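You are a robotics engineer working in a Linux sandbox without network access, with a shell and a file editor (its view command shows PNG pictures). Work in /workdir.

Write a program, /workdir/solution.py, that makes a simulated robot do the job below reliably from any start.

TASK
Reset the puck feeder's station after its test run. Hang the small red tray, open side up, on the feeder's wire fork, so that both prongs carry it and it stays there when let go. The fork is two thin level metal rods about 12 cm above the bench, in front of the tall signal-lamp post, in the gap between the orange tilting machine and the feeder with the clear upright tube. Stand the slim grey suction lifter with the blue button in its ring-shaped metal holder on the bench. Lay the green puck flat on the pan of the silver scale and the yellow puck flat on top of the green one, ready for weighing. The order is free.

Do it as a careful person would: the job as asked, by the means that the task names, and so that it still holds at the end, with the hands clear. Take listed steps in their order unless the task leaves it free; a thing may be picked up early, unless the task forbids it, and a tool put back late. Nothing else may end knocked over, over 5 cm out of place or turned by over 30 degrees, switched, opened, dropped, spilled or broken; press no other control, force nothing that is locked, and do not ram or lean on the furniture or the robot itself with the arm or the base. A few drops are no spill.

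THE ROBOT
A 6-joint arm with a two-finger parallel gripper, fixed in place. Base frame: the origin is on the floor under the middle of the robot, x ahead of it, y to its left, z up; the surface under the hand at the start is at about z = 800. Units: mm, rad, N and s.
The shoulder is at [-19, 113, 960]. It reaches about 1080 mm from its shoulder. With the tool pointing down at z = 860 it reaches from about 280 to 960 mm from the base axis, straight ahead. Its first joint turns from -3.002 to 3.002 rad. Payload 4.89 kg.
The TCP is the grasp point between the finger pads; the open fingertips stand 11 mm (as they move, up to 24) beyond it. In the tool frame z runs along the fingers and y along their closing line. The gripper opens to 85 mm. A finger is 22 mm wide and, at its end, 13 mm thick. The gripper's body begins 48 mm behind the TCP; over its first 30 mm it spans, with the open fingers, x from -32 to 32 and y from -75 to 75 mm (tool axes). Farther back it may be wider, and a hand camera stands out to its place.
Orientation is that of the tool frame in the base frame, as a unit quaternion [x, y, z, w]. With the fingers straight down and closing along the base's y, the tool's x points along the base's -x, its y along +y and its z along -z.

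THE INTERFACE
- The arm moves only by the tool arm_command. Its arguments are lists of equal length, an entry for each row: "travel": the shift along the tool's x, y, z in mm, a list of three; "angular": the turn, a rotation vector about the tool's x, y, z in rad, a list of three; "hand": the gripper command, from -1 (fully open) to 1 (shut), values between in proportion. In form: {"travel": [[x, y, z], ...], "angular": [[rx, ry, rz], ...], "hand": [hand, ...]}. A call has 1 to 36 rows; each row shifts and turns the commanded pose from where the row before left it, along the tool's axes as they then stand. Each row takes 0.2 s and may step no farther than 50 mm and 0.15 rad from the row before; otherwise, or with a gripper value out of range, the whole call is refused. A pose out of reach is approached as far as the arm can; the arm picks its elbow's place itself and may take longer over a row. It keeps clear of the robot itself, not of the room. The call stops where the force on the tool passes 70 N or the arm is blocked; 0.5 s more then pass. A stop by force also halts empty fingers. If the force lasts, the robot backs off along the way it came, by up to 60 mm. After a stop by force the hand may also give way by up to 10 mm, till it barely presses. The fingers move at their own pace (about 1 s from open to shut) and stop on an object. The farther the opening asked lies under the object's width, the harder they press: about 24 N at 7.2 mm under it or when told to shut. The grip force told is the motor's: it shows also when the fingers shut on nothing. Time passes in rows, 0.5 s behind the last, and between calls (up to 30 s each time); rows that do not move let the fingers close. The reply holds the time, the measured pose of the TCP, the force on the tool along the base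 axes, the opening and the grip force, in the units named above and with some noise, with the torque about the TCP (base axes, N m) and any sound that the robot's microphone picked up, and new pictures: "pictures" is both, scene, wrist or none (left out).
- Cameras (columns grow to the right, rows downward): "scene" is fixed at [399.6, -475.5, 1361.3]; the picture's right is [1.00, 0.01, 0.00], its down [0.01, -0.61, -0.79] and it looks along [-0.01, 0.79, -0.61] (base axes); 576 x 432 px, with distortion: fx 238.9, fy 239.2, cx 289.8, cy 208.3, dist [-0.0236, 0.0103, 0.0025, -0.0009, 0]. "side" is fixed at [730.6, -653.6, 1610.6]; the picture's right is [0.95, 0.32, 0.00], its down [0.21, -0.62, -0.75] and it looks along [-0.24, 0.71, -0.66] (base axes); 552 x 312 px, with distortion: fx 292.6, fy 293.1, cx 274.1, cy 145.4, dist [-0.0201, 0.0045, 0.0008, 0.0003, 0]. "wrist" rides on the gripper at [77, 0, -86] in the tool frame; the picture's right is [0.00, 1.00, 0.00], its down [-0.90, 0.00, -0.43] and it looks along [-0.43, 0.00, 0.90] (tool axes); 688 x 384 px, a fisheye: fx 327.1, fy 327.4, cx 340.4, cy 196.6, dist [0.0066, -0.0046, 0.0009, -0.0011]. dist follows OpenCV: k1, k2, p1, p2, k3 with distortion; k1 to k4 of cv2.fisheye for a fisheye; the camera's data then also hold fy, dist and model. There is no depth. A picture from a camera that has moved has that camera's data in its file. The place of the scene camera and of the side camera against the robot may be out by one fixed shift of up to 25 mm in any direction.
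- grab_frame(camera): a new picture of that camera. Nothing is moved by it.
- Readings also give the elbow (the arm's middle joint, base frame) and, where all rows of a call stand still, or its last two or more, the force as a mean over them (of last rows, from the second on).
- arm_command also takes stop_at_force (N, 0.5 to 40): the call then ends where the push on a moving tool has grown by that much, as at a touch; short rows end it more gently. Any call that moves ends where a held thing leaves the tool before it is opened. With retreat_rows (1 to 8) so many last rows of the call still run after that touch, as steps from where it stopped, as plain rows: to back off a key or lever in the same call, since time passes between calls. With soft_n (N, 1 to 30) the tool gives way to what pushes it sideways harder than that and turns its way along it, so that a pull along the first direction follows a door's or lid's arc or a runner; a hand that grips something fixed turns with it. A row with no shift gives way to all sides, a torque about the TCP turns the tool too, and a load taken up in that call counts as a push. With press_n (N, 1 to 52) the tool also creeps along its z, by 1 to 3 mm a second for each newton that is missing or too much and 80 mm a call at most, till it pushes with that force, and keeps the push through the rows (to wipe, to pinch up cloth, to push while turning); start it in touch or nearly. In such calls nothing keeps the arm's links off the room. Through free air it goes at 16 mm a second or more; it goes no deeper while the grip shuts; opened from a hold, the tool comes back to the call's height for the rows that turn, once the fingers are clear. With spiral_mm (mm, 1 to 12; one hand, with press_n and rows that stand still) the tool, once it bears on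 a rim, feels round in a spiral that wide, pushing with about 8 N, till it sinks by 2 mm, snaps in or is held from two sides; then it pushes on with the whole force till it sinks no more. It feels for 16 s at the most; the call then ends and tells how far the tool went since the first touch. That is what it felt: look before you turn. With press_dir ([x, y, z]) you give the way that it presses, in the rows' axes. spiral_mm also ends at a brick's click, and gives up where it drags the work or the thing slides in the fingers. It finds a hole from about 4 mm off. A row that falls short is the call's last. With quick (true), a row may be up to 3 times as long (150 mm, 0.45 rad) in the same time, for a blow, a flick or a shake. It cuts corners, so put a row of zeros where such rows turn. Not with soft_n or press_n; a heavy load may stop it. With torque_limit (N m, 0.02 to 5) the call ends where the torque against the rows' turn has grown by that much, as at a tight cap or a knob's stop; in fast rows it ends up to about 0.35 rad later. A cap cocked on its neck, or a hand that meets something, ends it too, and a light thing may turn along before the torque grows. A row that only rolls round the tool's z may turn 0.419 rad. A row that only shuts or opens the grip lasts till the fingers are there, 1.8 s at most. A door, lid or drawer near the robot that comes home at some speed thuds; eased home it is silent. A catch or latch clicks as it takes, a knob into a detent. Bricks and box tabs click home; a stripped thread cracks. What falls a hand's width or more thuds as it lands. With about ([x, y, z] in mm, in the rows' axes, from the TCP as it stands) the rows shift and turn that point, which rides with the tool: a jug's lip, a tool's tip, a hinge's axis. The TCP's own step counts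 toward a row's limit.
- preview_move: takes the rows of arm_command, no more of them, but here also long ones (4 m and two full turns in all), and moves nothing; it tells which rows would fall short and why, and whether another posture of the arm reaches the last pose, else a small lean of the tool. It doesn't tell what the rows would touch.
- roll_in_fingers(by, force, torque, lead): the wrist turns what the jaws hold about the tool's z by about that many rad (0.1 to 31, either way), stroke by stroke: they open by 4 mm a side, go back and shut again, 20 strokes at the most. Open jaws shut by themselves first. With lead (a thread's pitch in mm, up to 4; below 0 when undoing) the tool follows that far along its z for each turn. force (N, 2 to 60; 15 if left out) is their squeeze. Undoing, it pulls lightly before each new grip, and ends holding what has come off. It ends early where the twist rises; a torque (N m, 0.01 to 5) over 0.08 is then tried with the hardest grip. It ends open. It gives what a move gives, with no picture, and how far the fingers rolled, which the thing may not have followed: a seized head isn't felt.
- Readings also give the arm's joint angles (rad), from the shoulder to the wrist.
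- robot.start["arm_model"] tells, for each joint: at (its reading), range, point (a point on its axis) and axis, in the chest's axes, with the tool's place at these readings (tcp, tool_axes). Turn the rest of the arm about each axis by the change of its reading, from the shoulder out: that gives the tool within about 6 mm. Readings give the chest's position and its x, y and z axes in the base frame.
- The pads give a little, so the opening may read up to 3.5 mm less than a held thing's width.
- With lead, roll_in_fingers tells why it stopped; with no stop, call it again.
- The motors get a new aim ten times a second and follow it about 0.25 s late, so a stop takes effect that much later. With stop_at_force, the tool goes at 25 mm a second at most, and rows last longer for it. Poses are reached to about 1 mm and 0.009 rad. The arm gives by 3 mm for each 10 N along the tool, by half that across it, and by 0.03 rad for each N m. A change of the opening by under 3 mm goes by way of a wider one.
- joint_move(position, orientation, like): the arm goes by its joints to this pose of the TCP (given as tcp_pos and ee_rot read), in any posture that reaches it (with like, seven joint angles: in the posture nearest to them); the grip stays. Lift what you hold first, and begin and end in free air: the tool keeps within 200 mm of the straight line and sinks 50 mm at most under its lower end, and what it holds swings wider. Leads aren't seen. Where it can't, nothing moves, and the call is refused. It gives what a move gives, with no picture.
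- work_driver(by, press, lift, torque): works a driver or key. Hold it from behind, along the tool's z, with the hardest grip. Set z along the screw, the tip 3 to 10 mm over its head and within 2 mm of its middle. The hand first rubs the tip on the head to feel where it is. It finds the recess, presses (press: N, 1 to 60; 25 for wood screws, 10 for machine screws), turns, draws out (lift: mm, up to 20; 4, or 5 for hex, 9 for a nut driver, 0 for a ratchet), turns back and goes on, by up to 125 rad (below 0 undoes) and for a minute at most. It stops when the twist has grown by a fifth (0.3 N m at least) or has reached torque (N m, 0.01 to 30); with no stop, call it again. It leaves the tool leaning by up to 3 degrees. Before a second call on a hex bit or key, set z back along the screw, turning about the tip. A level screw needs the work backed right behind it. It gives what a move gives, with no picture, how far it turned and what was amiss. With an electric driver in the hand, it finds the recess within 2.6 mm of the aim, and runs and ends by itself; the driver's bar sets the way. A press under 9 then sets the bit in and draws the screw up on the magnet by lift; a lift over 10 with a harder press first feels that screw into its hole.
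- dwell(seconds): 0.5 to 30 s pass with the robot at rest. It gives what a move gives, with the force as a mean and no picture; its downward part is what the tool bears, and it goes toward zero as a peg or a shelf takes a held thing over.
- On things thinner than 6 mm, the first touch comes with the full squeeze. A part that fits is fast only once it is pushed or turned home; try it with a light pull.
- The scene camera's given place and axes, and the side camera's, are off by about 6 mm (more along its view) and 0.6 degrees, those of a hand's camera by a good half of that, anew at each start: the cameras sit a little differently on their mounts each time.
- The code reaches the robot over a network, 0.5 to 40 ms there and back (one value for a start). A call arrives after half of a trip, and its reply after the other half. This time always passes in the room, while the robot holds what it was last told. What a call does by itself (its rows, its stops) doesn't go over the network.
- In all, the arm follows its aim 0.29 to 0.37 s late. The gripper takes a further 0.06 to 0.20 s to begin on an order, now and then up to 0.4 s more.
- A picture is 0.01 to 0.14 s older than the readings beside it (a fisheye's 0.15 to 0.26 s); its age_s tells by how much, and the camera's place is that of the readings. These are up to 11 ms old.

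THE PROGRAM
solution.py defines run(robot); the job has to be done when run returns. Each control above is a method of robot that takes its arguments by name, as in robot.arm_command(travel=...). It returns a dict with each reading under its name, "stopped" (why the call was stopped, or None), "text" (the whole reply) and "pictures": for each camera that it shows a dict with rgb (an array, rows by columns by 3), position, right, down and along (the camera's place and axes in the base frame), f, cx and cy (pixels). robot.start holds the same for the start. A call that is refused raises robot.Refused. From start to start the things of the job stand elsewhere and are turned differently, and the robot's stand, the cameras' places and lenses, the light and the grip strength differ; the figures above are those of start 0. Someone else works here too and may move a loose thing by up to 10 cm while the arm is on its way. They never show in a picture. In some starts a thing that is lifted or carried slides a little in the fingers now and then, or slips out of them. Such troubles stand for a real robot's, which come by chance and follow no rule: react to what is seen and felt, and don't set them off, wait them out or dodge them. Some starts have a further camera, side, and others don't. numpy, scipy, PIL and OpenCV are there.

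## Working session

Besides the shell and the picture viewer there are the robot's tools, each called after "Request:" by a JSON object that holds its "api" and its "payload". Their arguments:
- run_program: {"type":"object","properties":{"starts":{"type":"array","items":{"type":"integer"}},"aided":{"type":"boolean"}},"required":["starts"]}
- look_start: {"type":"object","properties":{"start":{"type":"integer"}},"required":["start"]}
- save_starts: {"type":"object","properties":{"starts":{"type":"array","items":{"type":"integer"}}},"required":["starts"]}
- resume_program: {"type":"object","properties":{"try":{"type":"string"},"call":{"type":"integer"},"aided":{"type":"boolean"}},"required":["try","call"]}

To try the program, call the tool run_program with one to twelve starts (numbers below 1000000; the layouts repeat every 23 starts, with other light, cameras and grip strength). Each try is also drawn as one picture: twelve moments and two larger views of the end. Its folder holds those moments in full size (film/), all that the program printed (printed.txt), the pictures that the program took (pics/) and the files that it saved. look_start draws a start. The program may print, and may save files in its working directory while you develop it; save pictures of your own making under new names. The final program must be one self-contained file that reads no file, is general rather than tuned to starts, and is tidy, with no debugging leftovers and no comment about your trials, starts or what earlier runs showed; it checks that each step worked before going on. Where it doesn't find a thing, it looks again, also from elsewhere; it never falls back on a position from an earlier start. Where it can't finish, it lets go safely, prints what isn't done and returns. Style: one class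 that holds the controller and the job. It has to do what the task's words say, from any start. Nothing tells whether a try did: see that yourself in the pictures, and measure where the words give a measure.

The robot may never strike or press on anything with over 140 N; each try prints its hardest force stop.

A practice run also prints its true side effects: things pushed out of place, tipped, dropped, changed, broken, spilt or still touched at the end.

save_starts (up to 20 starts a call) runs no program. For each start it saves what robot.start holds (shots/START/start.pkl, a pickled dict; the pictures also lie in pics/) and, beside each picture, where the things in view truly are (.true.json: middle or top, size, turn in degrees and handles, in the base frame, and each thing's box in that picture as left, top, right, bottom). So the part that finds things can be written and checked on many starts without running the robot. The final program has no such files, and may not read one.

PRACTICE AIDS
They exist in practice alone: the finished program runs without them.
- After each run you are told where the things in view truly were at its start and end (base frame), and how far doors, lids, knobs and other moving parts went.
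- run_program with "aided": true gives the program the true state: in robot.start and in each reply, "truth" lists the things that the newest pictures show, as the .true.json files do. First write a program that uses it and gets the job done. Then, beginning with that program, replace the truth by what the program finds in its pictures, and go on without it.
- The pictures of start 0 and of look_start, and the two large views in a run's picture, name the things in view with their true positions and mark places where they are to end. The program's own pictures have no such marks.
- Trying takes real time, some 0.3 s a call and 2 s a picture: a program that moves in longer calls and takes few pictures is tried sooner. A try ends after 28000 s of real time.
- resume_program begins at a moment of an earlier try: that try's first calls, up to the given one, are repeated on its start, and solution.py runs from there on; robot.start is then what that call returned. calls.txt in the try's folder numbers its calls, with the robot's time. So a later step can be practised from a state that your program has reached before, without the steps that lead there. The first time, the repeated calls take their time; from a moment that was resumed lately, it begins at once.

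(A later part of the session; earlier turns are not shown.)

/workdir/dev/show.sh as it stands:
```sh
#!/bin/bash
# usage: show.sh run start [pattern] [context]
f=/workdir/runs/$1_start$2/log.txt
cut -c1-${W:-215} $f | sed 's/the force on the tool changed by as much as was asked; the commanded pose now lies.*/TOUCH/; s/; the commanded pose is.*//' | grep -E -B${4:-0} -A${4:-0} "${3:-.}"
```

Request:
{"api": "run_program", "payload": {"starts": [100,101,102,103,104,105,106,107,108,109]}}

```text
start 100: the program ran to its end; ended at 793 s after 776 calls; force stops 0; side effects: none; picture: runs/019_start100/film.png
truly, at the start (base frame, mm): catch tray middle [577.0, 111.0, 817.0], turned 177.0 degrees; tray fork under the feeder outlet top [661.0, 555.0, 925.0], turned 0.0 degrees; suction lifter middle [775.0, -64.0, 864.0], turned 110.0 degrees; lifter holder top [785.0, -220.0, 842.0], turned 0.0 degrees; puck middle [867.0, -37.0, 810.0], turned -152.0 degrees; bench scale pan top [395.0, -67.0, 818.0], turned 0.0 degrees; puck middle [764.0, 313.0, 810.0], turned -4.0 degrees; orange cradle middle [524.0, 419.0, 1057.0], turned to 41.0 degrees (shut -45.0, open 45.0)
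truly, at the end (base frame, mm): catch tray middle [659.0, 553.0, 942.0], turned -176.0 degrees; tray fork under the feeder outlet top [661.0, 555.0, 925.0], turned 0.0 degrees; suction lifter middle [785.0, -219.0, 872.0], turned 109.0 degrees; lifter holder top [785.0, -220.0, 842.0], turned 0.0 degrees; puck middle [393.0, -66.0, 828.0], turned -158.0 degrees; bench scale pan top [395.0, -67.0, 818.0], turned 0.0 degrees; puck middle [391.0, -65.0, 848.0], turned -6.0 degrees; square block middle [630.0, -75.0, 814.0], turned -3.0 degrees; square block middle [570.0, -75.0, 814.0], turned 11.0 degrees; lifter button middle [785.0, -219.0, 939.0], slid to -0.0 (shut 0.0, open 2.0); square block middle [690.0, -75.0, 814.0], turned 6.0 degrees; block tray middle [630.0, -105.0, 808.0], turned -1.0 degrees; square block middle [630.0, -137.0, 814.0], turned -8.0 degrees; square block middle [570.0, -137.0, 814.0], turned 5.0 degrees; square block middle [690.0, -137.0, 814.0], turned 2.0 degrees; orange cradle middle [524.0, 419.0, 1057.0], turned to 41.0 degrees (shut -45.0, open 45.0)
truly, parts that move: orange cradle turns from -45 (shut) to 45 (open) degrees: 41 at the start, 41 to 41 on the way, 41 at the end; lifter button slides from 0 (shut) to 2 (open) mm: -0 at the start, -0 to -0 on the way, -0 at the end; bench scale tare button slides from 0 (shut) to 2 (open) mm: -0 at the start, -0 to -0 on the way, -0 at the end; pendant feed key slides from 0 (shut) to 2 (open) mm: -0 at the start, -0 to -0 on the way, -0 at the end; scan key slides from 0 (shut) to 2 (open) mm: -0 at the start, -0 to -0 on the way, -0 at the end; mode switch turns from -35 (shut) to 35 (open) degrees: 35 at the start, 35 to 35 on the way, 35 at the end; clear key slides from 0 (shut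) to 2 (open) mm: -0 at the start, -0 to -0 on the way, -0 at the end; pusher slides from 0 (shut) to 78 (open) mm: 0 at the start, 0 to 0 on the way, 0 at the end
trouble: the green puck slipped out of the fingers
trouble: the green puck was not found
not done: green puck, yellow puck

start 101: the program ran to its end; ended at 531 s after 462 calls; force stops 0; side effects: none; picture: runs/019_start101/film.png
truly, at the start (base frame, mm): catch tray middle [674.0, 164.0, 817.0], turned -30.0 degrees; suction lifter middle [892.0, -69.0, 864.0], turned -136.0 degrees; lifter holder top [785.0, -220.0, 842.0], turned 0.0 degrees; puck middle [792.0, 202.0, 810.0], turned 120.0 degrees; bench scale pan top [395.0, -88.0, 818.0], turned 0.0 degrees; puck middle [788.0, 307.0, 810.0], turned 7.0 degrees; orange cradle middle [524.0, 419.0, 1057.0], turned to 41.0 degrees (shut -45.0, open 45.0)
truly, at the end (base frame, mm): catch tray middle [661.0, 551.0, 942.0], turned 2.0 degrees; tray fork under the feeder outlet top [661.0, 555.0, 925.0], turned 0.0 degrees; suction lifter middle [786.0, -220.0, 872.0], turned -133.0 degrees; lifter holder top [785.0, -220.0, 842.0], turned 0.0 degrees; puck middle [395.0, -88.0, 828.0], turned 119.0 degrees; bench scale pan top [395.0, -88.0, 818.0], turned 0.0 degrees; puck middle [394.0, -89.0, 848.0], turned 6.0 degrees; lifter button middle [786.0, -220.0, 939.0], slid to -0.0 (shut 0.0, open 2.0); square block middle [630.0, -96.0, 814.0], turned -3.0 degrees; square block middle [570.0, -96.0, 814.0], turned 11.0 degrees; square block middle [690.0, -96.0, 814.0], turned 6.0 degrees; block tray middle [630.0, -126.0, 808.0], turned -1.0 degrees; square block middle [630.0, -158.0, 814.0], turned -8.0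 degrees; square block middle [570.0, -158.0, 814.0], turned 5.0 degrees; square block middle [690.0, -158.0, 814.0], turned 2.0 degrees; orange cradle middle [524.0, 419.0, 1057.0], turned to 41.0 degrees (shut -45.0, open 45.0)
truly, parts that move: orange cradle turns from -45 (shut) to 45 (open) degrees: 41 at the start, 41 to 41 on the way, 41 at the end; bench scale tare button slides from 0 (shut) to 2 (open) mm: -0 at the start, -0 to -0 on the way, -0 at the end; lifter button slides from 0 (shut) to 2 (open) mm: -0 at the start, -0 to -0 on the way, -0 at the end; mode switch turns from -35 (shut) to 35 (open) degrees: 35 at the start, 35 to 35 on the way, 35 at the end; pendant feed key slides from 0 (shut) to 2 (open) mm: -0 at the start, -0 to -0 on the way, -0 at the end; scan key slides from 0 (shut) to 2 (open) mm: -0 at the start, -0 to -0 on the way, -0 at the end; clear key slides from 0 (shut) to 2 (open) mm: -0 at the start, -0 to -0 on the way, -0 at the end; red stop button slides from 0 (shut) to 6 (open) mm: -0 at the start, -0 to -0 on the way, -0 at the end
trouble: the fingers missed the green puck
trouble: the green puck was not found
trouble: the fingers missed the green puck
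done

start 102: the program ran to its end; ended at 664 s after 581 calls; force stops 0; side effects: none; picture: runs/019_start102/film.png
truly, at the start (base frame, mm): catch tray middle [481.0, 57.0, 817.0], turned -55.0 degrees; tray fork under the feeder outlet top [611.0, 505.0, 925.0], turned 0.0 degrees; suction lifter middle [859.0, 53.0, 864.0], turned 15.0 degrees; lifter holder top [735.0, -270.0, 842.0], turned 0.0 degrees; puck middle [664.0, 15.0, 810.0], turned -87.0 degrees; bench scale pan top [345.0, -141.0, 818.0], turned 0.0 degrees; puck middle [815.0, 170.0, 810.0], turned 29.0 degrees; orange cradle middle [474.0, 369.0, 1057.0], turned to 41.0 degrees (shut -45.0, open 45.0)
truly, at the end (base frame, mm): catch tray middle [614.0, 501.0, 942.0], turned -176.0 degrees; tray fork under the feeder outlet top [611.0, 505.0, 925.0], turned 0.0 degrees; suction lifter middle [734.0, -271.0, 872.0], turned 15.0 degrees; lifter holder top [735.0, -270.0, 842.0], turned 0.0 degrees; puck middle [343.0, -143.0, 828.0], turned -86.0 degrees; bench scale pan top [345.0, -141.0, 818.0], turned 0.0 degrees; puck middle [344.0, -144.0, 848.0], turned 23.0 degrees; lifter button middle [734.0, -271.0, 939.0], slid to -0.0 (shut 0.0, open 2.0); square block middle [580.0, -149.0, 814.0], turned -3.0 degrees; square block middle [520.0, -149.0, 814.0], turned 11.0 degrees; square block middle [640.0, -149.0, 814.0], turned 6.0 degrees; block tray middle [580.0, -179.0, 808.0], turned -1.0 degrees; square block middle [580.0, -211.0, 814.0], turned -8.0 degrees; orange cradle middle [474.0, 369.0, 1057.0], turned to 41.0 degrees (shut -45.0, open 45.0); square block middle [520.0, -211.0, 814.0], turned 5.0 degrees; square block middle [640.0, -211.0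, 814.0], turned 2.0 degrees
truly, parts that move: orange cradle turns from -45 (shut) to 45 (open) degrees: 41 at the start, 41 to 41 on the way, 41 at the end; bench scale tare button slides from 0 (shut) to 2 (open) mm: -0 at the start, -0 to -0 on the way, -0 at the end; lifter button slides from 0 (shut) to 2 (open) mm: -0 at the start, -0 to -0 on the way, -0 at the end; pendant feed key slides from 0 (shut) to 2 (open) mm: -0 at the start, -0 to -0 on the way, -0 at the end; scan key slides from 0 (shut) to 2 (open) mm: -0 at the start, -0 to -0 on the way, -0 at the end; mode switch turns from -35 (shut) to 35 (open) degrees: 35 at the start, 35 to 35 on the way, 35 at the end; clear key slides from 0 (shut) to 2 (open) mm: -0 at the start, -0 to -0 on the way, -0 at the end; pusher slides from 0 (shut) to 78 (open) mm: 0 at the start, 0 to 0 on the way, 0 at the end
trouble: the tray slipped out of the fingers
trouble: the yellow puck slipped out of the fingers
trouble: the yellow puck slipped out of the fingers
trouble: the green puck was not found
trouble: the green puck was not found
trouble: the green puck was not found
not done: green puck, yellow puck

start 103: the program ran to its end; ended at 563 s after 486 calls; force stops 0; side effects: none; picture: runs/019_start103/film.png
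truly, at the start (base frame, mm): catch tray middle [485.0, -93.0, 817.0], turned 6.0 degrees; tray fork under the feeder outlet top [611.0, 405.0, 925.0], turned 0.0 degrees; suction lifter middle [669.0, -143.0, 864.0], turned -120.0 degrees; lifter holder top [735.0, -370.0, 842.0], turned 0.0 degrees; puck middle [748.0, -125.0, 810.0], turned -41.0 degrees; bench scale pan top [345.0, -377.0, 818.0], turned 0.0 degrees; puck middle [832.0, -22.0, 810.0], turned -156.0 degrees; lifter button middle [669.0, -143.0, 931.0], slid to -0.0 (shut 0.0, open 2.0); orange cradle middle [474.0, 269.0, 1057.0], turned to 41.0 degrees (shut -45.0, open 45.0)
truly, at the end (base frame, mm): catch tray middle [611.0, 402.0, 942.0], turned 4.0 degrees; tray fork under the feeder outlet top [611.0, 405.0, 925.0], turned 0.0 degrees; suction lifter middle [736.0, -371.0, 872.0], turned -121.0 degrees; lifter holder top [735.0, -370.0, 842.0], turned 0.0 degrees; puck middle [344.0, -377.0, 828.0], turned -38.0 degrees; bench scale pan top [345.0, -377.0, 818.0], turned 0.0 degrees; puck middle [345.0, -376.0, 848.0], turned -173.0 degrees; lifter button middle [736.0, -371.0, 939.0], slid to -0.0 (shut 0.0, open 2.0); orange cradle middle [474.0, 269.0, 1057.0], turned to 41.0 degrees (shut -45.0, open 45.0); box middle [966.0, -80.0, 996.0], turned 1.0 degrees
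truly, parts that move: lifter button slides from 0 (shut) to 2 (open) mm: -0 at the start, -0 to -0 on the way, -0 at the end; orange cradle turns from -45 (shut) to 45 (open) degrees: 41 at the start, 41 to 41 on the way, 41 at the end; pusher slides from 0 (shut) to 78 (open) mm: 0 at the start, 0 to 0 on the way, 0 at the end; pendant feed key slides from 0 (shut) to 2 (open) mm: -0 at the start, -0 to -0 on the way, -0 at the end; scan key slides from 0 (shut) to 2 (open) mm: -0 at the start, -0 to -0 on the way, -0 at the end; mode switch turns from -35 (shut) to 35 (open) degrees: 35 at the start, 35 to 35 on the way, 35 at the end; clear key slides from 0 (shut) to 2 (open) mm: -0 at the start, -0 to -0 on the way, -0 at the end; bench scale tare button slides from 0 (shut) to 2 (open) mm: -0 at the start, -0 to -0 on the way, -0 at the end
trouble: the fingers missed the green puck
trouble: the yellow puck slipped out of the fingers
trouble: the fingers missed the yellow puck
done

start 104: the program ran to its end; ended at 489 s after 432 calls; force stops 0; side effects: none; picture: runs/019_start104/film.png
truly, at the start (base frame, mm): catch tray middle [302.0, 585.0, 817.0], turned 95.0 degrees; tray fork under the feeder outlet top [4.0, 860.0, 925.0], turned 45.0 degrees; suction lifter middle [474.0, 478.0, 864.0], turned -63.0 degrees; lifter holder top [640.0, 400.0, 842.0], turned 45.0 degrees; puck middle [432.0, 528.0, 810.0], turned -150.0 degrees; bench scale pan top [359.0, 129.0, 818.0], turned 45.0 degrees; puck middle [598.0, 562.0, 810.0], turned 4.0 degrees; lifter button middle [474.0, 478.0, 931.0], slid to -0.0 (shut 0.0, open 2.0); square block middle [488.0, 247.0, 814.0], turned 56.0 degrees; square block middle [530.0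, 290.0, 814.0], turned 42.0 degrees; bench scale middle [371.0, 117.0, 809.0], turned 45.0 degrees; square block middle [532.0, 204.0, 814.0], turned 50.0 degrees; square block middle [573.0, 332.0, 814.0], turned 51.0 degrees; block tray middle [552.0, 269.0, 808.0], turned 44.0 degrees; square block middle [574.0, 246.0, 814.0], turned 37.0 degrees; bench scale tare button middle [471.0, 95.0, 819.0], slid to -0.0 (shut 0.0, open 2.0)
truly, at the end (base frame, mm): catch tray middle [7.0, 856.0, 942.0], turned 49.0 degrees; tray fork under the feeder outlet top [4.0, 860.0, 925.0], turned 45.0 degrees; suction lifter middle [639.0, 400.0, 872.0], turned -63.0 degrees; lifter holder top [640.0, 400.0, 842.0], turned 45.0 degrees; puck middle [353.0, 127.0, 828.0], turned -155.0 degrees; bench scale pan top [359.0, 129.0, 818.0], turned 45.0 degrees; puck middle [353.0, 128.0, 848.0], turned 7.0 degrees; lifter button middle [639.0, 400.0, 939.0], slid to -0.0 (shut 0.0, open 2.0); orange cradle middle [3.0, 667.0, 1057.0], turned to 41.0 degrees (shut -45.0, open 45.0); box middle [598.0, 768.0, 996.0], turned 46.0 degrees; square block middle [530.0, 290.0, 814.0], turned 42.0 degrees; square block middle [488.0, 247.0, 814.0], turned 56.0 degrees; square block middle [573.0, 332.0, 814.0], turned 51.0 degrees
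truly, parts that move: lifter button slides from 0 (shut) to 2 (open) mm: -0 at the start, -0 to -0 on the way, -0 at the end; bench scale tare button slides from 0 (shut) to 2 (open) mm: -0 at the start, -0 to -0 on the way, -0 at the end; orange cradle turns from -45 (shut) to 45 (open) degrees: 41 at the start, 41 to 41 on the way, 41 at the end; pendant feed key slides from 0 (shut) to 2 (open) mm: -0 at the start, -0 to -0 on the way, -0 at the end; scan key slides from 0 (shut) to 2 (open) mm: -0 at the start, -0 to -0 on the way, -0 at the end; mode switch turns from -35 (shut) to 35 (open) degrees: 35 at the start, 35 to 35 on the way, 35 at the end; clear key slides from 0 (shut) to 2 (open) mm: -0 at the start, -0 to -0 on the way, -0 at the end; pusher slides from 0 (shut) to 78 (open) mm: 0 at the start, 0 to 0 on the way, 0 at the end
trouble: the tray slipped out of the fingers
trouble: the fingers missed the tray
done

start 105: the program ran to its end; ended at 579 s after 507 calls; force stops 0; side effects: none; picture: runs/019_start105/film.png
truly, at the start (base frame, mm): catch tray middle [456.0, -193.0, 817.0], turned -121.0 degrees; tray fork under the feeder outlet top [931.0, -146.0, 925.0], turned -45.0 degrees; suction lifter middle [659.0, -673.0, 864.0], turned 159.0 degrees; lifter holder top [470.0, -781.0, 842.0], turned -45.0 degrees; puck middle [783.0, -554.0, 810.0], turned 118.0 degrees; bench scale pan top [330.0, -371.0, 818.0], turned -45.0 degrees; puck middle [691.0, -581.0, 810.0], turned 49.0 degrees; bench scale middle [317.0, -383.0, 809.0], turned -45.0 degrees; bench scale tare button middle [295.0, -483.0, 819.0], slid to -0.0 (shut 0.0, open 2.0)
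truly, at the end (base frame, mm): catch tray middle [927.0, -149.0, 942.0], turned -41.0 degrees; tray fork under the feeder outlet top [931.0, -146.0, 925.0], turned -45.0 degrees; suction lifter middle [470.0, -783.0, 872.0], turned 159.0 degrees; lifter holder top [470.0, -781.0, 842.0], turned -45.0 degrees; puck middle [330.0, -370.0, 828.0], turned 110.0 degrees; bench scale pan top [330.0, -371.0, 818.0], turned -45.0 degrees; puck middle [329.0, -367.0, 848.0], turned 51.0 degrees; square block middle [490.0, -542.0, 814.0], turned -48.0 degrees; square block middle [448.0, -500.0, 814.0], turned -34.0 degrees; square block middle [532.0, -585.0, 814.0], turned -39.0 degrees; lifter button middle [470.0, -783.0, 939.0], slid to -0.0 (shut 0.0, open 2.0); square block middle [446.0, -586.0, 814.0], turned -53.0 degrees; block tray middle [469.0, -564.0, 808.0], turned -46.0 degrees; square block middle [404.0, -544.0, 814.0], turned -40.0 degrees; square block middle [489.0, -629.0, 814.0], turned -43.0 degrees; orange cradle middle [738.0, -145.0, 1057.0], turned to 41.0 degrees (shut -45.0, open 45.0)
truly, parts that move: bench scale tare button slides from 0 (shut) to 2 (open) mm: -0 at the start, -0 to -0 on the way, -0 at the end; orange cradle turns from -45 (shut) to 45 (open) degrees: 41 at the start, 41 to 41 on the way, 41 at the end; lifter button slides from 0 (shut) to 2 (open) mm: -0 at the start, -0 to -0 on the way, -0 at the end; pendant feed key slides from 0 (shut) to 2 (open) mm: -0 at the start, -0 to -0 on the way, -0 at the end; scan key slides from 0 (shut) to 2 (open) mm: -0 at the start, -0 to -0 on the way, -0 at the end; clear key slides from 0 (shut) to 2 (open) mm: -0 at the start, -0 to -0 on the way, -0 at the end; mode switch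 turns from -35 (shut) to 35 (open) degrees: 35 at the start, 35 to 35 on the way, 35 at the end; pusher slides from 0 (shut) to 78 (open) mm: 0 at the start, 0 to 0 on the way, 0 at the end
trouble: the fingers missed the tray
trouble: the green puck slipped out of the fingers
trouble: the green puck was not found
trouble: the green puck was not found
not done: green puck, yellow puck

start 106: the program ran to its end; ended at 531 s after 468 calls; force stops 0; side effects: none; picture: runs/019_start106/film.png
truly, at the start (base frame, mm): catch tray middle [566.0, -430.0, 817.0], turned -119.0 degrees; tray fork under the feeder outlet top [860.0, -75.0, 925.0], turned -45.0 degrees; suction lifter middle [543.0, -644.0, 864.0], turned 163.0 degrees; lifter holder top [400.0, -710.0, 842.0], turned -45.0 degrees; puck middle [795.0, -331.0, 810.0], turned -120.0 degrees; bench scale pan top [268.0, -291.0, 818.0], turned -45.0 degrees; puck middle [813.0, -447.0, 810.0], turned 25.0 degrees; orange cradle middle [667.0, -74.0, 1057.0], turned to 41.0 degrees (shut -45.0, open 45.0)
truly, at the end (base frame, mm): catch tray middle [859.0, -79.0, 942.0], turned 137.0 degrees; tray fork under the feeder outlet top [860.0, -75.0, 925.0], turned -45.0 degrees; suction lifter middle [398.0, -711.0, 872.0], turned 163.0 degrees; lifter holder top [400.0, -710.0, 842.0], turned -45.0 degrees; puck middle [266.0, -290.0, 828.0], turned -120.0 degrees; bench scale pan top [268.0, -291.0, 818.0], turned -45.0 degrees; puck middle [266.0, -290.0, 848.0], turned 70.0 degrees; square block middle [429.0, -462.0, 814.0], turned -48.0 degrees; square block middle [386.0, -420.0, 814.0], turned -34.0 degrees; square block middle [471.0, -505.0, 814.0], turned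 -39.0 degrees; square block middle [385.0, -506.0, 814.0], turned -53.0 degrees; block tray middle [407.0, -483.0, 808.0], turned -46.0 degrees; lifter button middle [398.0, -711.0, 939.0], slid to -0.0 (shut 0.0, open 2.0); square block middle [342.0, -464.0, 814.0], turned -40.0 degrees; square block middle [427.0, -549.0, 814.0], turned -43.0 degrees; orange cradle middle [667.0, -74.0, 1057.0], turned to 41.0 degrees (shut -45.0, open 45.0)
truly, parts that move: orange cradle turns from -45 (shut) to 45 (open) degrees: 41 at the start, 41 to 41 on the way, 41 at the end; bench scale tare button slides from 0 (shut) to 2 (open) mm: -0 at the start, -0 to -0 on the way, -0 at the end; lifter button slides from 0 (shut) to 2 (open) mm: -0 at the start, -0 to -0 on the way, -0 at the end; pendant feed key slides from 0 (shut) to 2 (open) mm: -0 at the start, -0 to -0 on the way, -0 at the end; scan key slides from 0 (shut) to 2 (open) mm: -0 at the start, -0 to -0 on the way, -0 at the end; mode switch turns from -35 (shut) to 35 (open) degrees: 35 at the start, 35 to 35 on the way, 35 at the end; clear key slides from 0 (shut) to 2 (open) mm: -0 at the start, -0 to -0 on the way, -0 at the end; stop button cap turns from 0 (shut) to 50 (open) degrees: -0 at the start, -0 to -0 on the way, -0 at the end
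trouble: the green puck was not found
trouble: the green puck was not found
trouble: the green puck was not found
not done: green puck, yellow puck

start 107: the program ran to its end; ended at 584 s after 511 calls; force stops 0; side effects: none; picture: runs/019_start107/film.png
truly, at the start (base frame, mm): catch tray middle [605.0, 155.0, 817.0], turned 88.0 degrees; tray fork under the feeder outlet top [611.0, 655.0, 925.0], turned 0.0 degrees; suction lifter middle [827.0, 24.0, 864.0], turned -114.0 degrees; lifter holder top [735.0, -120.0, 842.0], turned 0.0 degrees; puck middle [848.0, 172.0, 810.0], turned 19.0 degrees; bench scale pan top [345.0, -62.0, 818.0], turned 0.0 degrees; puck middle [779.0, 259.0, 810.0], turned 124.0 degrees; orange cradle middle [474.0, 519.0, 1057.0], turned to 41.0 degrees (shut -45.0, open 45.0)
truly, at the end (base frame, mm): catch tray middle [609.0, 651.0, 942.0], turned -178.0 degrees; tray fork under the feeder outlet top [611.0, 655.0, 925.0], turned 0.0 degrees; suction lifter middle [736.0, -121.0, 872.0], turned -114.0 degrees; lifter holder top [735.0, -120.0, 842.0], turned 0.0 degrees; puck middle [344.0, -63.0, 828.0], turned 22.0 degrees; bench scale pan top [345.0, -62.0, 818.0], turned 0.0 degrees; puck middle [346.0, -63.0, 848.0], turned 103.0 degrees; lifter button middle [736.0, -121.0, 939.0], slid to -0.0 (shut 0.0, open 2.0); orange cradle middle [474.0, 519.0, 1057.0], turned to 41.0 degrees (shut -45.0, open 45.0); square block middle [580.0, -70.0, 814.0], turned -3.0 degrees; square block middle [520.0, -70.0, 814.0], turned 11.0 degrees; square block middle [640.0, -70.0, 814.0], turned 6.0 degrees; box middle [966.0, 170.0, 996.0], turned 1.0 degrees; block tray middle [580.0,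 -100.0, 808.0], turned -1.0 degrees
truly, parts that move: orange cradle turns from -45 (shut) to 45 (open) degrees: 41 at the start, 41 to 41 on the way, 41 at the end; bench scale tare button slides from 0 (shut) to 2 (open) mm: -0 at the start, -0 to -0 on the way, -0 at the end; lifter button slides from 0 (shut) to 2 (open) mm: -0 at the start, -0 to -0 on the way, -0 at the end; mode switch turns from -35 (shut) to 35 (open) degrees: 35 at the start, 35 to 35 on the way, 35 at the end; pendant feed key slides from 0 (shut) to 2 (open) mm: -0 at the start, -0 to -0 on the way, -0 at the end; scan key slides from 0 (shut) to 2 (open) mm: -0 at the start, -0 to -0 on the way, -0 at the end; clear key slides from 0 (shut) to 2 (open) mm: -0 at the start, -0 to -0 on the way, -0 at the end; stop button cap turns from 0 (shut) to 50 (open) degrees: -0 at the start, -0 to -0 on the way, -0 at the end
trouble: the fingers missed the green puck
trouble: the green puck slipped out of the fingers
trouble: the yellow puck slipped out of the fingers
trouble: the yellow puck slipped out of the fingers
trouble: the green puck was not found
trouble: the green puck was not found
not done: green puck, yellow puck

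start 108: the program ran to its end; ended at 569 s after 493 calls; force stops 0; side effects: none; picture: runs/019_start108/film.png
truly, at the start (base frame, mm): catch tray middle [628.0, 82.0, 817.0], turned 29.0 degrees; tray fork under the feeder outlet top [661.0, 555.0, 925.0], turned 0.0 degrees; suction lifter middle [777.0, 162.0, 864.0], turned 6.0 degrees; lifter holder top [785.0, -220.0, 842.0], turned 0.0 degrees; puck middle [903.0, 120.0, 810.0], turned -128.0 degrees; bench scale pan top [357.0, -122.0, 818.0], turned 0.0 degrees; puck middle [824.0, -8.0, 810.0], turned -59.0 degrees; square block middle [532.0, -130.0, 814.0], turned 11.0 degrees; square block middle [592.0, -130.0, 814.0], turned -3.0 degrees; square block middle [532.0, -192.0, 814.0], turned 5.0 degrees; square block middle [592.0, -192.0, 814.0], turned -8.0 degrees; square block middle [652.0, -130.0, 814.0], turned 6.0 degrees; block tray middle [592.0, -160.0, 808.0], turned -1.0 degrees; square block middle [652.0, -192.0, 814.0], turned 2.0 degrees; bench scale tare button middle [412.0, -226.0, 819.0], slid to -0.0 (shut 0.0, open 2.0); bench scale middle [357.0, -140.0, 809.0], turned 0.0 degrees
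truly, at the end (base frame, mm): catch tray middle [660.0, 551.0, 942.0], turned 2.0 degrees; tray fork under the feeder outlet top [661.0, 555.0, 925.0], turned 0.0 degrees; suction lifter middle [786.0, -218.0, 872.0], turned 6.0 degrees; lifter holder top [785.0, -220.0, 842.0], turned 0.0 degrees; puck middle [357.0, -122.0, 828.0], turned -107.0 degrees; bench scale pan top [357.0, -122.0, 818.0], turned 0.0 degrees; puck middle [356.0, -122.0, 848.0], turned -38.0 degrees; lifter button middle [786.0, -218.0, 939.0], slid to -0.0 (shut 0.0, open 2.0); square block middle [652.0, -130.0, 814.0], turned 6.0 degrees; square block middle [592.0, -130.0, 814.0], turned -3.0 degrees; square block middle [532.0, -130.0, 814.0], turned 11.0 degrees; orange cradle middle [524.0, 419.0, 1057.0], turned to 41.0 degrees (shut -45.0, open 45.0); block tray middle [592.0, -160.0, 808.0], turned -1.0 degrees; square block middle [652.0, -192.0, 814.0], turned 2.0 degrees; square block middle [592.0, -192.0, 814.0], turned -8.0 degrees; box middle [1016.0, 70.0, 996.0], turned 1.0 degrees
truly, parts that move: bench scale tare button slides from 0 (shut) to 2 (open) mm: -0 at the start, -0 to -0 on the way, -0 at the end; orange cradle turns from -45 (shut) to 45 (open) degrees: 41 at the start, 41 to 41 on the way, 41 at the end; lifter button slides from 0 (shut) to 2 (open) mm: -0 at the start, -0 to -0 on the way, -0 at the end; pendant feed key slides from 0 (shut) to 2 (open) mm: -0 at the start, -0 to -0 on the way, -0 at the end; scan key slides from 0 (shut) to 2 (open) mm: -0 at the start, -0 to -0 on the way, -0 at the end; clear key slides from 0 (shut) to 2 (open) mm: -0 at the start, -0 to -0 on the way, -0 at the end; mode switch turns from -35 (shut) to 35 (open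) degrees: 35 at the start, 35 to 35 on the way, 35 at the end; pusher slides from 0 (shut) to 78 (open) mm: 0 at the start, 0 to 0 on the way, 0 at the end
trouble: the tray slipped out of the fingers
trouble: the green puck slipped out of the fingers
trouble: the green puck was not found
trouble: the green puck was not found
trouble: the green puck was not found
not done: green puck, yellow puck

start 109: the program ran to its end; ended at 383 s after 367 calls; force stops 0; side effects: none; picture: runs/019_start109/film.png
truly, at the start (base frame, mm): catch tray middle [235.0, 712.0, 817.0], turned -90.0 degrees; tray fork under the feeder outlet top [4.0, 860.0, 925.0], turned 45.0 degrees; suction lifter middle [390.0, 663.0, 864.0], turned 155.0 degrees; lifter holder top [640.0, 400.0, 842.0], turned 45.0 degrees; puck middle [448.0, 728.0, 810.0], turned 1.0 degrees; bench scale pan top [254.0, 234.0, 818.0], turned 45.0 degrees; puck middle [334.0, 856.0, 810.0], turned -140.0 degrees; square block middle [383.0, 352.0, 814.0], turned 56.0 degrees; bench scale tare button middle [366.0, 199.0, 819.0], slid to -0.0 (shut 0.0, open 2.0); square block middle [427.0, 308.0, 814.0], turned 50.0 degrees; bench scale middle [267.0, 221.0, 809.0], turned 45.0 degrees; square block middle [426.0, 395.0, 814.0], turned 42.0 degrees; square block middle [470.0, 351.0, 814.0], turned 37.0 degrees; block tray middle [447.0, 373.0, 808.0], turned 44.0 degrees; square block middle [468.0, 437.0, 814.0], turned 51.0 degrees; square block middle [512.0, 393.0, 814.0], turned 47.0 degrees
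truly, at the end (base frame, mm): catch tray middle [8.0, 856.0, 942.0], turned -131.0 degrees; tray fork under the feeder outlet top [4.0, 860.0, 925.0], turned 45.0 degrees; suction lifter middle [642.0, 401.0, 872.0], turned 163.0 degrees; lifter holder top [640.0, 400.0, 842.0], turned 45.0 degrees; puck middle [252.0, 231.0, 828.0], turned -44.0 degrees; bench scale pan top [254.0, 234.0, 818.0], turned 45.0 degrees; puck middle [252.0, 232.0, 848.0], turned -142.0 degrees; square block middle [426.0, 395.0, 814.0], turned 42.0 degrees; square block middle [383.0, 352.0, 814.0], turned 56.0 degrees; square block middle [468.0, 437.0, 814.0], turned 51.0 degrees; lifter button middle [642.0, 401.0, 939.0], slid to -0.0 (shut 0.0, open 2.0); block tray middle [447.0, 373.0, 808.0], turned 44.0 degrees; square block middle [470.0, 351.0, 814.0], turned 37.0 degrees; square block middle [427.0, 308.0, 814.0], turned 50.0 degrees; square block middle [512.0, 393.0, 814.0], turned 47.0 degrees; orange cradle middle [3.0, 667.0, 1057.0], turned to 41.0 degrees (shut -45.0, open 45.0)
truly, parts that move: bench scale tare button slides from 0 (shut) to 2 (open) mm: -0 at the start, -0 to -0 on the way, -0 at the end; lifter button slides from 0 (shut) to 2 (open) mm: -0 at the start, -0 to -0 on the way, -0 at the end; orange cradle turns from -45 (shut) to 45 (open) degrees: 41 at the start, 41 to 41 on the way, 41 at the end; pendant feed key slides from 0 (shut) to 2 (open) mm: -0 at the start, -0 to -0 on the way, -0 at the end; scan key slides from 0 (shut) to 2 (open) mm: -0 at the start, -0 to -0 on the way, -0 at the end; mode switch turns from -35 (shut) to 35 (open) degrees: 35 at the start, 35 to 35 on the way, 35 at the end; clear key slides from 0 (shut) to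 2 (open) mm: -0 at the start, -0 to -0 on the way, -0 at the end; pusher slides from 0 (shut) to 78 (open) mm: 0 at the start, 0 to 0 on the way, 0 at the end
trouble: no clear way for the arm
trouble: no clear way for the arm
done
```

```bash
cd /workdir; W=170 dev/show.sh 019 106 | tail -32; for n in 100 101 102 103 104 105 107 108 109; do echo == $n; W=150 dev/show.sh 019 $n "slipped|no clear"; done
```

```text
 318  365.0 note scale pics 49 - 56 shares [] NOT FOUND
 318  365.0 note block tray pics 49 - 56 shares [1.0] at [ 407.9 -483.9  812.5] slant 0.0
 318  365.0 TROUBLE the green puck was not found [  48.9 -548.9 1115.2   -0.3  -17.2] ['locate']
 328  378.2 note tray pics 57 - 58 shares [0.81, 0.89] at [860.  -77.1 942.5] slant 0.0
 337  388.1 note lifter pics 59 - 60 shares [0.64, 0.63] at [ 397.6 -711.6  872.5] slant 0.0
 366  418.5 note lifter pics 61 - 67 shares [0.46, 0.46, 0.12, 0.22, 0.12, 0.18, 0.12, 0.16, 0.15, 0.2, 0.16, 0.21] at [ 397.8 -712.3  872.5] slant 0.0
 366  418.5 note yellow puck pics 61 - 67 shares [1.0] at [ 266.1 -290.5  848. ] slant 0.0
 366  418.5 note green puck pics 61 - 67 shares [0.0, 0.0] NOT FOUND
 366  418.5 note tray pics 61 - 67 shares [0.98] at [860.  -77.1 942.5] slant 0.0
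 366  418.5 note scale pics 61 - 67 shares [] at [ 255.  -303.7  809. ] slant 0.0
 366  418.5 note block tray pics 61 - 67 shares [0.95] at [ 407.9 -484.   812.5] slant 0.0
 399  451.1 note lifter pics 68 - 75 shares [0.72, 0.73] at [ 398.3 -711.7  872.5] slant 0.0
 399  451.1 note yellow puck pics 68 - 75 shares [0.1, 0.06, 0.82, 1.0] at [ 267.7 -292.2  841.6] slant 0.5
 399  451.1 note green puck pics 68 - 75 shares [0.0, 0.0] NOT FOUND
 399  451.1 note tray pics 68 - 75 shares [0.88] at [860.4 -77.  942.5] slant 0.0
 399  451.1 note scale pics 68 - 75 shares [] NOT FOUND
 399  451.1 note block tray pics 68 - 75 shares [1.0] at [ 407.9 -483.8  812.5] slant 0.0
 399  451.1 TROUBLE the green puck was not found [  47.9 -548.8 1116.5   -0.2  -16.8] ['locate']
 429  488.7 note lifter pics 76 - 82 shares [0.43, 0.45, 0.12, 0.19, 0.13, 0.18, 0.17, 0.18, 0.24, 0.32, 0.2, 0.19] at [ 397.9 -712.4  872.5] slant 0.0
 429  488.7 note yellow puck pics 76 - 82 shares [1.0] at [ 266.1 -290.6  848. ] slant 0.0
 429  488.7 note green puck pics 76 - 82 shares [0.19, 0.19] NOT FOUND
 429  488.7 note tray pics 76 - 82 shares [0.98] at [860.8 -76.4 942.5] slant 0.0
 429  488.7 note scale pics 76 - 82 shares [] at [ 254.9 -303.8  809. ] slant 0.0
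 429  488.7 note block tray pics 76 - 82 shares [0.91] at [ 407.7 -484.   812.5] slant 0.0
 462  522.1 note lifter pics 83 - 90 shares [0.71, 0.72] at [ 398.4 -711.8  872.5] slant 0.0
 462  522.1 note yellow puck pics 83 - 90 shares [0.1, 0.1, 0.78, 1.0] at [ 267.4 -292.   842.3] slant 0.7
 462  522.1 note green puck pics 83 - 90 shares [0.0, 0.0] NOT FOUND
 462  522.1 note tray pics 83 - 90 shares [0.88] at [860.  -77.4 942.5] slant 0.0
 462  522.1 note scale pics 83 - 90 shares [] NOT FOUND
 462  522.1 note block tray pics 83 - 90 shares [1.0] at [ 408.1 -483.9  812.5] slant 0.0
 462  522.1 TROUBLE the green puck was not found [  46.4 -550.1 1114.    -0.3  -16.8] ['locate']
 468  530.7 END cpu 27 pics 92
== 100
 576  585.4 TROUBLE the green puck slipped out of the fingers [-267.3 -622.7  883.2   30.2    0.1] ['bring', 'pick', 'pick', 'send', 'read']
== 101
== 102
 109  127.3 TROUBLE the tray slipped out of the fingers [ 113.8 -445.2  891.9   61.4   37.9] ['bring', 'deliver', 'travel', 'follow', 'send', 'read']
--
 251  301.4 TROUBLE the yellow puck slipped out of the fingers [ 190.8 -342.9  861.9   30.2   19.8] ['bring', 'pick', 'pick', 'send', 'read']
--
 291  348.6 TROUBLE the yellow puck slipped out of the fingers [  87.2 -463.6  866.5   30.2   20.2] ['bring', 'deliver', 'travel', 'follow', 'send', '
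== 103
 356  427.2 TROUBLE the yellow puck slipped out of the fingers [-258.2 -650.9  866.    74.9   -0.1] ['bring', 'deliver', 'travel', 'follow', 'send', '
== 104
 106  120.9 TROUBLE the tray slipped out of the fingers [  93.6 -413.3  871.5  140.    38.2] ['bring', 'pick', 'pick', 'send', 'read']
== 105
 204  264.1 TROUBLE the green puck slipped out of the fingers [   3.2 -459.8  871.7   30.2   10.3] ['bring', 'deliver', 'travel', 'follow', 'send', 'r
== 107
 180  219.5 TROUBLE the green puck slipped out of the fingers [  12.6 -525.1  858.1   55.8    0.3] ['bring', 'deliver', 'travel', 'follow', 'send', 'r
--
 249  300.4 TROUBLE the yellow puck slipped out of the fingers [ 169.4 -395.9  860.   -30.2    0.1] ['bring', 'pick', 'pick', 'send', 'read']
--
 288  346.4 TROUBLE the yellow puck slipped out of the fingers [ -27.1 -519.6  863.1  -40.7    0.1] ['bring', 'deliver', 'travel', 'follow', 'send', '
== 108
 103  123.6 TROUBLE the tray slipped out of the fingers [  35.2 -507.7  871.   118.4   38.1] ['bring', 'pick', 'pick', 'send', 'read']
--
 173  218.6 TROUBLE the green puck slipped out of the fingers [-129.4 -581.5  869.7   24.3   20. ] ['bring', 'deliver', 'travel', 'follow', 'send', 'r
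== 109
 196  246.8    preview by 15.0 mm and 0.035 rad; no clear posture reaches the last pose from here; it does with the tool turned by [0.0, 0.262, 0.0] r
 197  246.8    preview  by 6.0 mm and 0.035 rad; no clear posture reaches the last pose from here; it does with the tool turned by [0.0, 0.262, 0.0] r
 198  246.8    preview  by 70.0 mm and 0.14 rad; no clear posture reaches the last pose from here; it does with the tool turned by [0.0, 0.262, 0.0] r
 199  246.8    preview  by 6.0 mm and 0.035 rad; no clear posture reaches the last pose from here; it does with the tool turned by [0.0, 0.262, 0.0] r
 200  246.8    preview .0 mm and 0.07 rad; no clear posture reaches the last pose from here; it does with the tool turned by [-0.122, 0.227, -0.017] r
 201  246.8    preview .0 mm and 0.07 rad; no clear posture reaches the last pose from here; it does with the tool turned by [-0.122, 0.227, -0.017] r
 202  246.8    preview 0 mm and 0.192 rad; no clear posture reaches the last pose from here; it does with the tool turned by [-0.122, 0.227, -0.017] r
 203  246.8    preview 6.0 mm and 0.0 rad; no clear posture reaches the last pose from here; it does with the tool turned by [-0.122, 0.227, -0.017] r
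--
 273  338.2    preview 0 mm and 0.035 rad; no clear posture reaches the last pose from here; it does with the tool turned by [-0.122, 0.227, -0.017] r
 274  338.2    preview 0 mm and 0.035 rad; no clear posture reaches the last pose from here; it does with the tool turned by [-0.122, 0.227, -0.017] r
 275  338.2    preview 0 mm and 0.017 rad; no clear posture reaches the last pose from here; it does with the tool turned by [-0.122, 0.227, -0.017] r
 276  338.2    preview 0 mm and 0.035 rad; no clear posture reaches the last pose from here; it does with the tool turned by [-0.122, 0.227, -0.017] r
 277  338.2    preview .0 mm and 0.087 rad; no clear posture reaches the last pose from here; it does with the tool turned by [-0.07, 0.244, -0.017] r
 278  338.2    preview .0 mm and 0.105 rad; no clear posture reaches the last pose from here; it does with the tool turned by [-0.07, 0.244, -0.017] r
 279  338.2    preview 5.0 mm and 0.07 rad; no clear posture reaches the last pose from here; it does with the tool turned by [-0.07, 0.244, -0.017] r
 280  338.2    preview .0 mm and 0.105 rad; no clear posture reaches the last pose from here; it does with the tool turned by [-0.07, 0.244, -0.017] r
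 281  338.2    preview by 19.0 mm and 0.052 rad; no clear posture reaches the last pose from here; it does with the tool turned by [0.0, 0.262, 0.0] r
 282  338.2    preview  by 6.0 mm and 0.052 rad; no clear posture reaches the last pose from here; it does with the tool turned by [0.0, 0.262, 0.0] r
 283  338.2    preview  by 55.0 mm and 0.07 rad; no clear posture reaches the last pose from here; it does with the tool turned by [0.0, 0.262, 0.0] r
 284  338.2    preview  by 6.0 mm and 0.052 rad; no clear posture reaches the last pose from here; it does with the tool turned by [0.0, 0.262, 0.0] r
--
 298  348.3    preview .0 mm and 0.122 rad; no clear posture reaches the last pose from here; it does with the tool turned by [-0.489, 0.122, -0.14] r
 299  348.3    preview .0 mm and 0.122 rad; no clear posture reaches the last pose from here; it does with the tool turned by [-0.489, 0.122, -0.14] r
 300  348.3    preview .0 mm and 0.279 rad; no clear posture reaches the last pose from here; it does with the tool turned by [-0.489, 0.122, -0.14] r
 301  348.3    preview .0 mm and 0.279 rad; no clear posture reaches the last pose from here; it does with the tool turned by [-0.489, 0.122, -0.14] r
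 302  348.3    preview .0 mm and 0.419 rad; no clear posture reaches the last pose from here; it does with the tool turned by [-0.436, 0.244, -0.14] r
 303  348.3    preview .0 mm and 0.419 rad; no clear posture reaches the last pose from here; it does with the tool turned by [-0.436, 0.244, -0.14] r
 304  348.3    preview .0 mm and 0.349 rad; no clear posture reaches the last pose from here; it does with the tool turned by [-0.436, 0.244, -0.14] r
 305  348.3    preview .0 mm and 0.349 rad; no clear posture reaches the last pose from here; it does with the tool turned by [-0.436, 0.244, -0.14] r
 306  348.3    preview 0 mm and 0.262 rad; no clear posture reaches the last pose from here; it does with the tool turned by [-0.122, 0.227, -0.017] r
 307  348.3    preview 0 mm and 0.279 rad; no clear posture reaches the last pose from here; it does with the tool turned by [-0.122, 0.227, -0.017] r
 308  348.3    preview 0 mm and 0.227 rad; no clear posture reaches the last pose from here; it does with the tool turned by [-0.122, 0.227, -0.017] r
 309  348.3    preview 0 mm and 0.227 rad; no clear posture reaches the last pose from here; it does with the tool turned by [-0.122, 0.227, -0.017] r
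 310  348.3    preview 27.0 mm and 0.244 rad; no clear posture reaches the last pose from here; it does with the tool turned by [0.244, -0.07, 0.07] r
 311  348.3    preview 45.0 mm and 0.297 rad; no clear posture reaches the last pose from here; it does with the tool turned by [0.244, -0.07, 0.07] r
 312  348.3    preview 24.0 mm and 0.244 rad; no clear posture reaches the last pose from here; it does with the tool turned by [0.244, -0.07, 0.07] r
 313  348.3    preview 54.0 mm and 0.297 rad; no clear posture reaches the last pose from here; it does with the tool turned by [0.244, -0.07, 0.07] r
 314  348.3    preview .0 mm and 0.506 rad; no clear posture reaches the last pose from here; it does with the tool turned by [-0.175, 0.175, -0.07] r
 315  348.3    preview .0 mm and 0.506 rad; no clear posture reaches the last pose from here; it does with the tool turned by [-0.175, 0.175, -0.07] r
 316  348.3    preview .0 mm and 0.384 rad; no clear posture reaches the last pose from here; it does with the tool turned by [-0.175, 0.175, -0.07] r
 317  348.3    preview .0 mm and 0.401 rad; no clear posture reaches the last pose from here; it does with the tool turned by [-0.175, 0.175, -0.07] r
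 317  348.3 TROUBLE no clear way for the arm [-263.  -619.  1058.9    5.2   -5.1] ['locate', 'look_at', 'travel']
 324  355.3    preview .0 mm and 0.401 rad; no clear posture reaches the last pose from here; it does with the tool turned by [-0.436, 0.244, -0.14] r
 325  355.3    preview .0 mm and 0.401 rad; no clear posture reaches the last pose from here; it does with the tool turned by [-0.436, 0.244, -0.14] r
 326  355.3    preview .0 mm and 0.332 rad; no clear posture reaches the last pose from here; it does with the tool turned by [-0.436, 0.244, -0.14] r
 327  355.3    preview .0 mm and 0.332 rad; no clear posture reaches the last pose from here; it does with the tool turned by [-0.436, 0.244, -0.14] r
 328  355.3    preview 0 mm and 0.227 rad; no clear posture reaches the last pose from here; it does with the tool turned by [-0.122, 0.227, -0.017] r
 329  355.3    preview 0 mm and 0.227 rad; no clear posture reaches the last pose from here; it does with the tool turned by [-0.122, 0.227, -0.017] r
 330  355.3    preview 0 mm and 0.209 rad; no clear posture reaches the last pose from here; it does with the tool turned by [-0.122, 0.227, -0.017] r
 331  355.3    preview 0 mm and 0.209 rad; no clear posture reaches the last pose from here; it does with the tool turned by [-0.122, 0.227, -0.017] r
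 332  355.3    preview 26.0 mm and 0.244 rad; no clear posture reaches the last pose from here; it does with the tool turned by [0.244, -0.07, 0.07] r
 333  355.3    preview 41.0 mm and 0.279 rad; no clear posture reaches the last pose from here; it does with the tool turned by [0.244, -0.07, 0.07] r
 334  355.3    preview 24.0 mm and 0.244 rad; no clear posture reaches the last pose from here; it does with the tool turned by [0.244, -0.07, 0.07] r
 335  355.3    preview 51.0 mm and 0.279 rad; no clear posture reaches the last pose from here; it does with the tool turned by [0.244, -0.07, 0.07] r
 336  355.3    preview .0 mm and 0.489 rad; no clear posture reaches the last pose from here; it does with the tool turned by [-0.175, 0.175, -0.07] r
 337  355.3    preview .0 mm and 0.489 rad; no clear posture reaches the last pose from here; it does with the tool turned by [-0.175, 0.175, -0.07] r
 338  355.3    preview .0 mm and 0.384 rad; no clear posture reaches the last pose from here; it does with the tool turned by [-0.175, 0.175, -0.07] r
 339  355.3    preview .0 mm and 0.384 rad; no clear posture reaches the last pose from here; it does with the tool turned by [-0.175, 0.175, -0.07] r
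 340  355.3    preview t by 3.0 mm and 0.07 rad; no clear posture reaches the last pose from here; it does with the tool turned by [0.0, 0.262, 0.0] r
 341  355.3    preview  by 3.0 mm and 0.087 rad; no clear posture reaches the last pose from here; it does with the tool turned by [0.0, 0.262, 0.0] r
 342  355.3    preview  by 3.0 mm and 0.087 rad; no clear posture reaches the last pose from here; it does with the tool turned by [0.0, 0.262, 0.0] r
 343  355.3    preview by 26.0 mm and 0.175 rad; no clear posture reaches the last pose from here; it does with the tool turned by [0.0, 0.262, 0.0] r
 343  355.3 TROUBLE no clear way for the arm [-261.9 -617.7 1040.7    5.2   -4.7] ['locate', 'look_at', 'travel']
```

```bash
cd /workdir && for n in 100 101 102 103 104 105 106 107 108 109; do echo == $n; W=120 dev/show.sh 019 $n "note green" | awk '{split($7,a," "); if ($9-$7<2) print}' | tail -4; done; grep -m3 -n "preview" runs/019_start109/calls.txt | cut -c1-100; W=200 dev/show.sh 019 109 | grep -v preview | sed -n '28,52p'
```

```text
== 100
--
 690  704.2 note green puck pics 107 - 108 shares [0.31, 0.33] NOT FOUND
--
--
== 101
--
 426  489.9 note green puck pics 77 - 78 shares [0.87] at [396.9 -87.6 828. ] slant 0.0
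--
 442  507.9 note green puck pics 81 - 81 shares [1.0] at [396.3 -87.4 828. ] slant 0.0
== 102
--
--
--
--
== 103
--
 446  518.2 note green puck pics 76 - 77 shares [0.41, 0.71, 0.69, 0.7, 0.52, 0.71] at [ 345.4 -377.3  828. ] slant 0.0
--
 464  538.5 note green puck pics 80 - 80 shares [0.91] at [ 345.5 -377.8  828. ] slant 0.0
== 104
--
 404  458.8 note green puck pics 69 - 69 shares [1.0] at [353.5 127.4 828. ] slant 0.0
--
 412  467.1 note green puck pics 70 - 70 shares [1.0] at [353.3 127.5 828. ] slant 0.0
== 105
--
--
--
--
== 106
--
--
--
--
== 107
--
--
--
--
== 108
--
--
--
--
== 109
--
 215  254.4 note green puck pics 31 - 32 shares [0.98] at [252.9 231.7 828. ] slant 0.0
--
 263  324.5 note green puck pics 38 - 38 shares [0.88] at [252.8 231.7 828. ] slant 0.0
4:4 2.7 s preview_move
8:8 5.4 s preview_move
12:12 8.2 s preview_move
 137  168.4 grip tray pic 23 shares 1 [1.0] 1.0
 137  168.4      moved [-0.4 -0.1 -0.2] [ 0.1 -0.5 -0.2] at [113.9 766.6 962.4] slant 0.7 | before: at [114.  766.3 961.9] slant 0.2
 143  180.8 lower True dz -1.0 [ 46.2 -41.  965.1  93.7  37.9] F [0.0, -0.3, 0.4]
 145  185.7 released [  49.1  -78.4 1012.    93.7   37.5]
 154  192.6 note tray pics 24 - 25 shares [0.68, 0.87] at [ 10.1 854.9 944. ] slant 0.7
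 163  202.6 note scale pics 26 - 27 shares [] at [265.7 221.4 809. ] slant 0.0
 163  202.6 PICK green puck True
 168  208.7 note green puck pics 28 - 28 shares [0.99] at [447.8 728.3 810. ] slant 0.0
 179  223.6 picked [ 212.2 -406.1  862.     0.2   10.1] w 53.8 F [0.1, -0.1, -0.7] 24.4 bias [ 0.4  0.8 -1. ] [-0.1  0.4 -0. ] share 1.00
 183  229.9 grip green puck pic 30 shares 35 [0.67, 0.69, 0.47] 0.77
 183  229.9      moved [ 0.5  2.3 12.2] [ -1.  -22.3  -0.1] at [259.5 238.7 845.3] slant 22.5 | before: at [252.4 236.1 855.7] slant 0.3
 192  241.2 lower True dz -3.0 [-268.  -619.5  851.4  -44.9  -12.3] F [0.6, -0.6, 0.8]
 194  245.7 released [-257.5 -629.4  908.2  -44.8  -12.2]
 215  254.4 note green puck pics 31 - 32 shares [0.98] at [252.9 231.7 828. ] slant 0.0
 215  254.4 note scale pics 31 - 32 shares [] at [265.1 220.7 809. ] slant 0.0
 215  254.4 PICK yellow puck True
 215  254.4 no room
 215  254.4 PICK yellow puck False
 221  265.2 note yellow puck pics 33 - 33 shares [0.93] at [333.7 856.3 810.3] slant 0.0
 230  278.3 picked [ 222.8 -220.9  861.6  -60.    19.9] w 53.5 F [0.6, -0.2, -0.6] 24.5 bias [ 0.7  0.8 -1.1] [-0.3 -0.2  0.1] share 0.91
 237  288.2 grip yellow puck pic 35 shares 1 [0.84] 0.84
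 237  288.2      moved [-0.1 -0.1  0.8] [ 0.1 -0.9 -0. ] at [416.4 704.8 850.4] slant 0.9 | before: at [415.8 705.1 851.1] slant 0.0
 243  296.7 lower True dz 0.2 [ 178.2 -397.6  827.1  -60.    18.8] F [1.0, -0.1, 0.6]
 245  301.1 released [ 168.9 -379.2  884.6  -60.1   18.9]
 245  301.1 PICK yellow puck True
```

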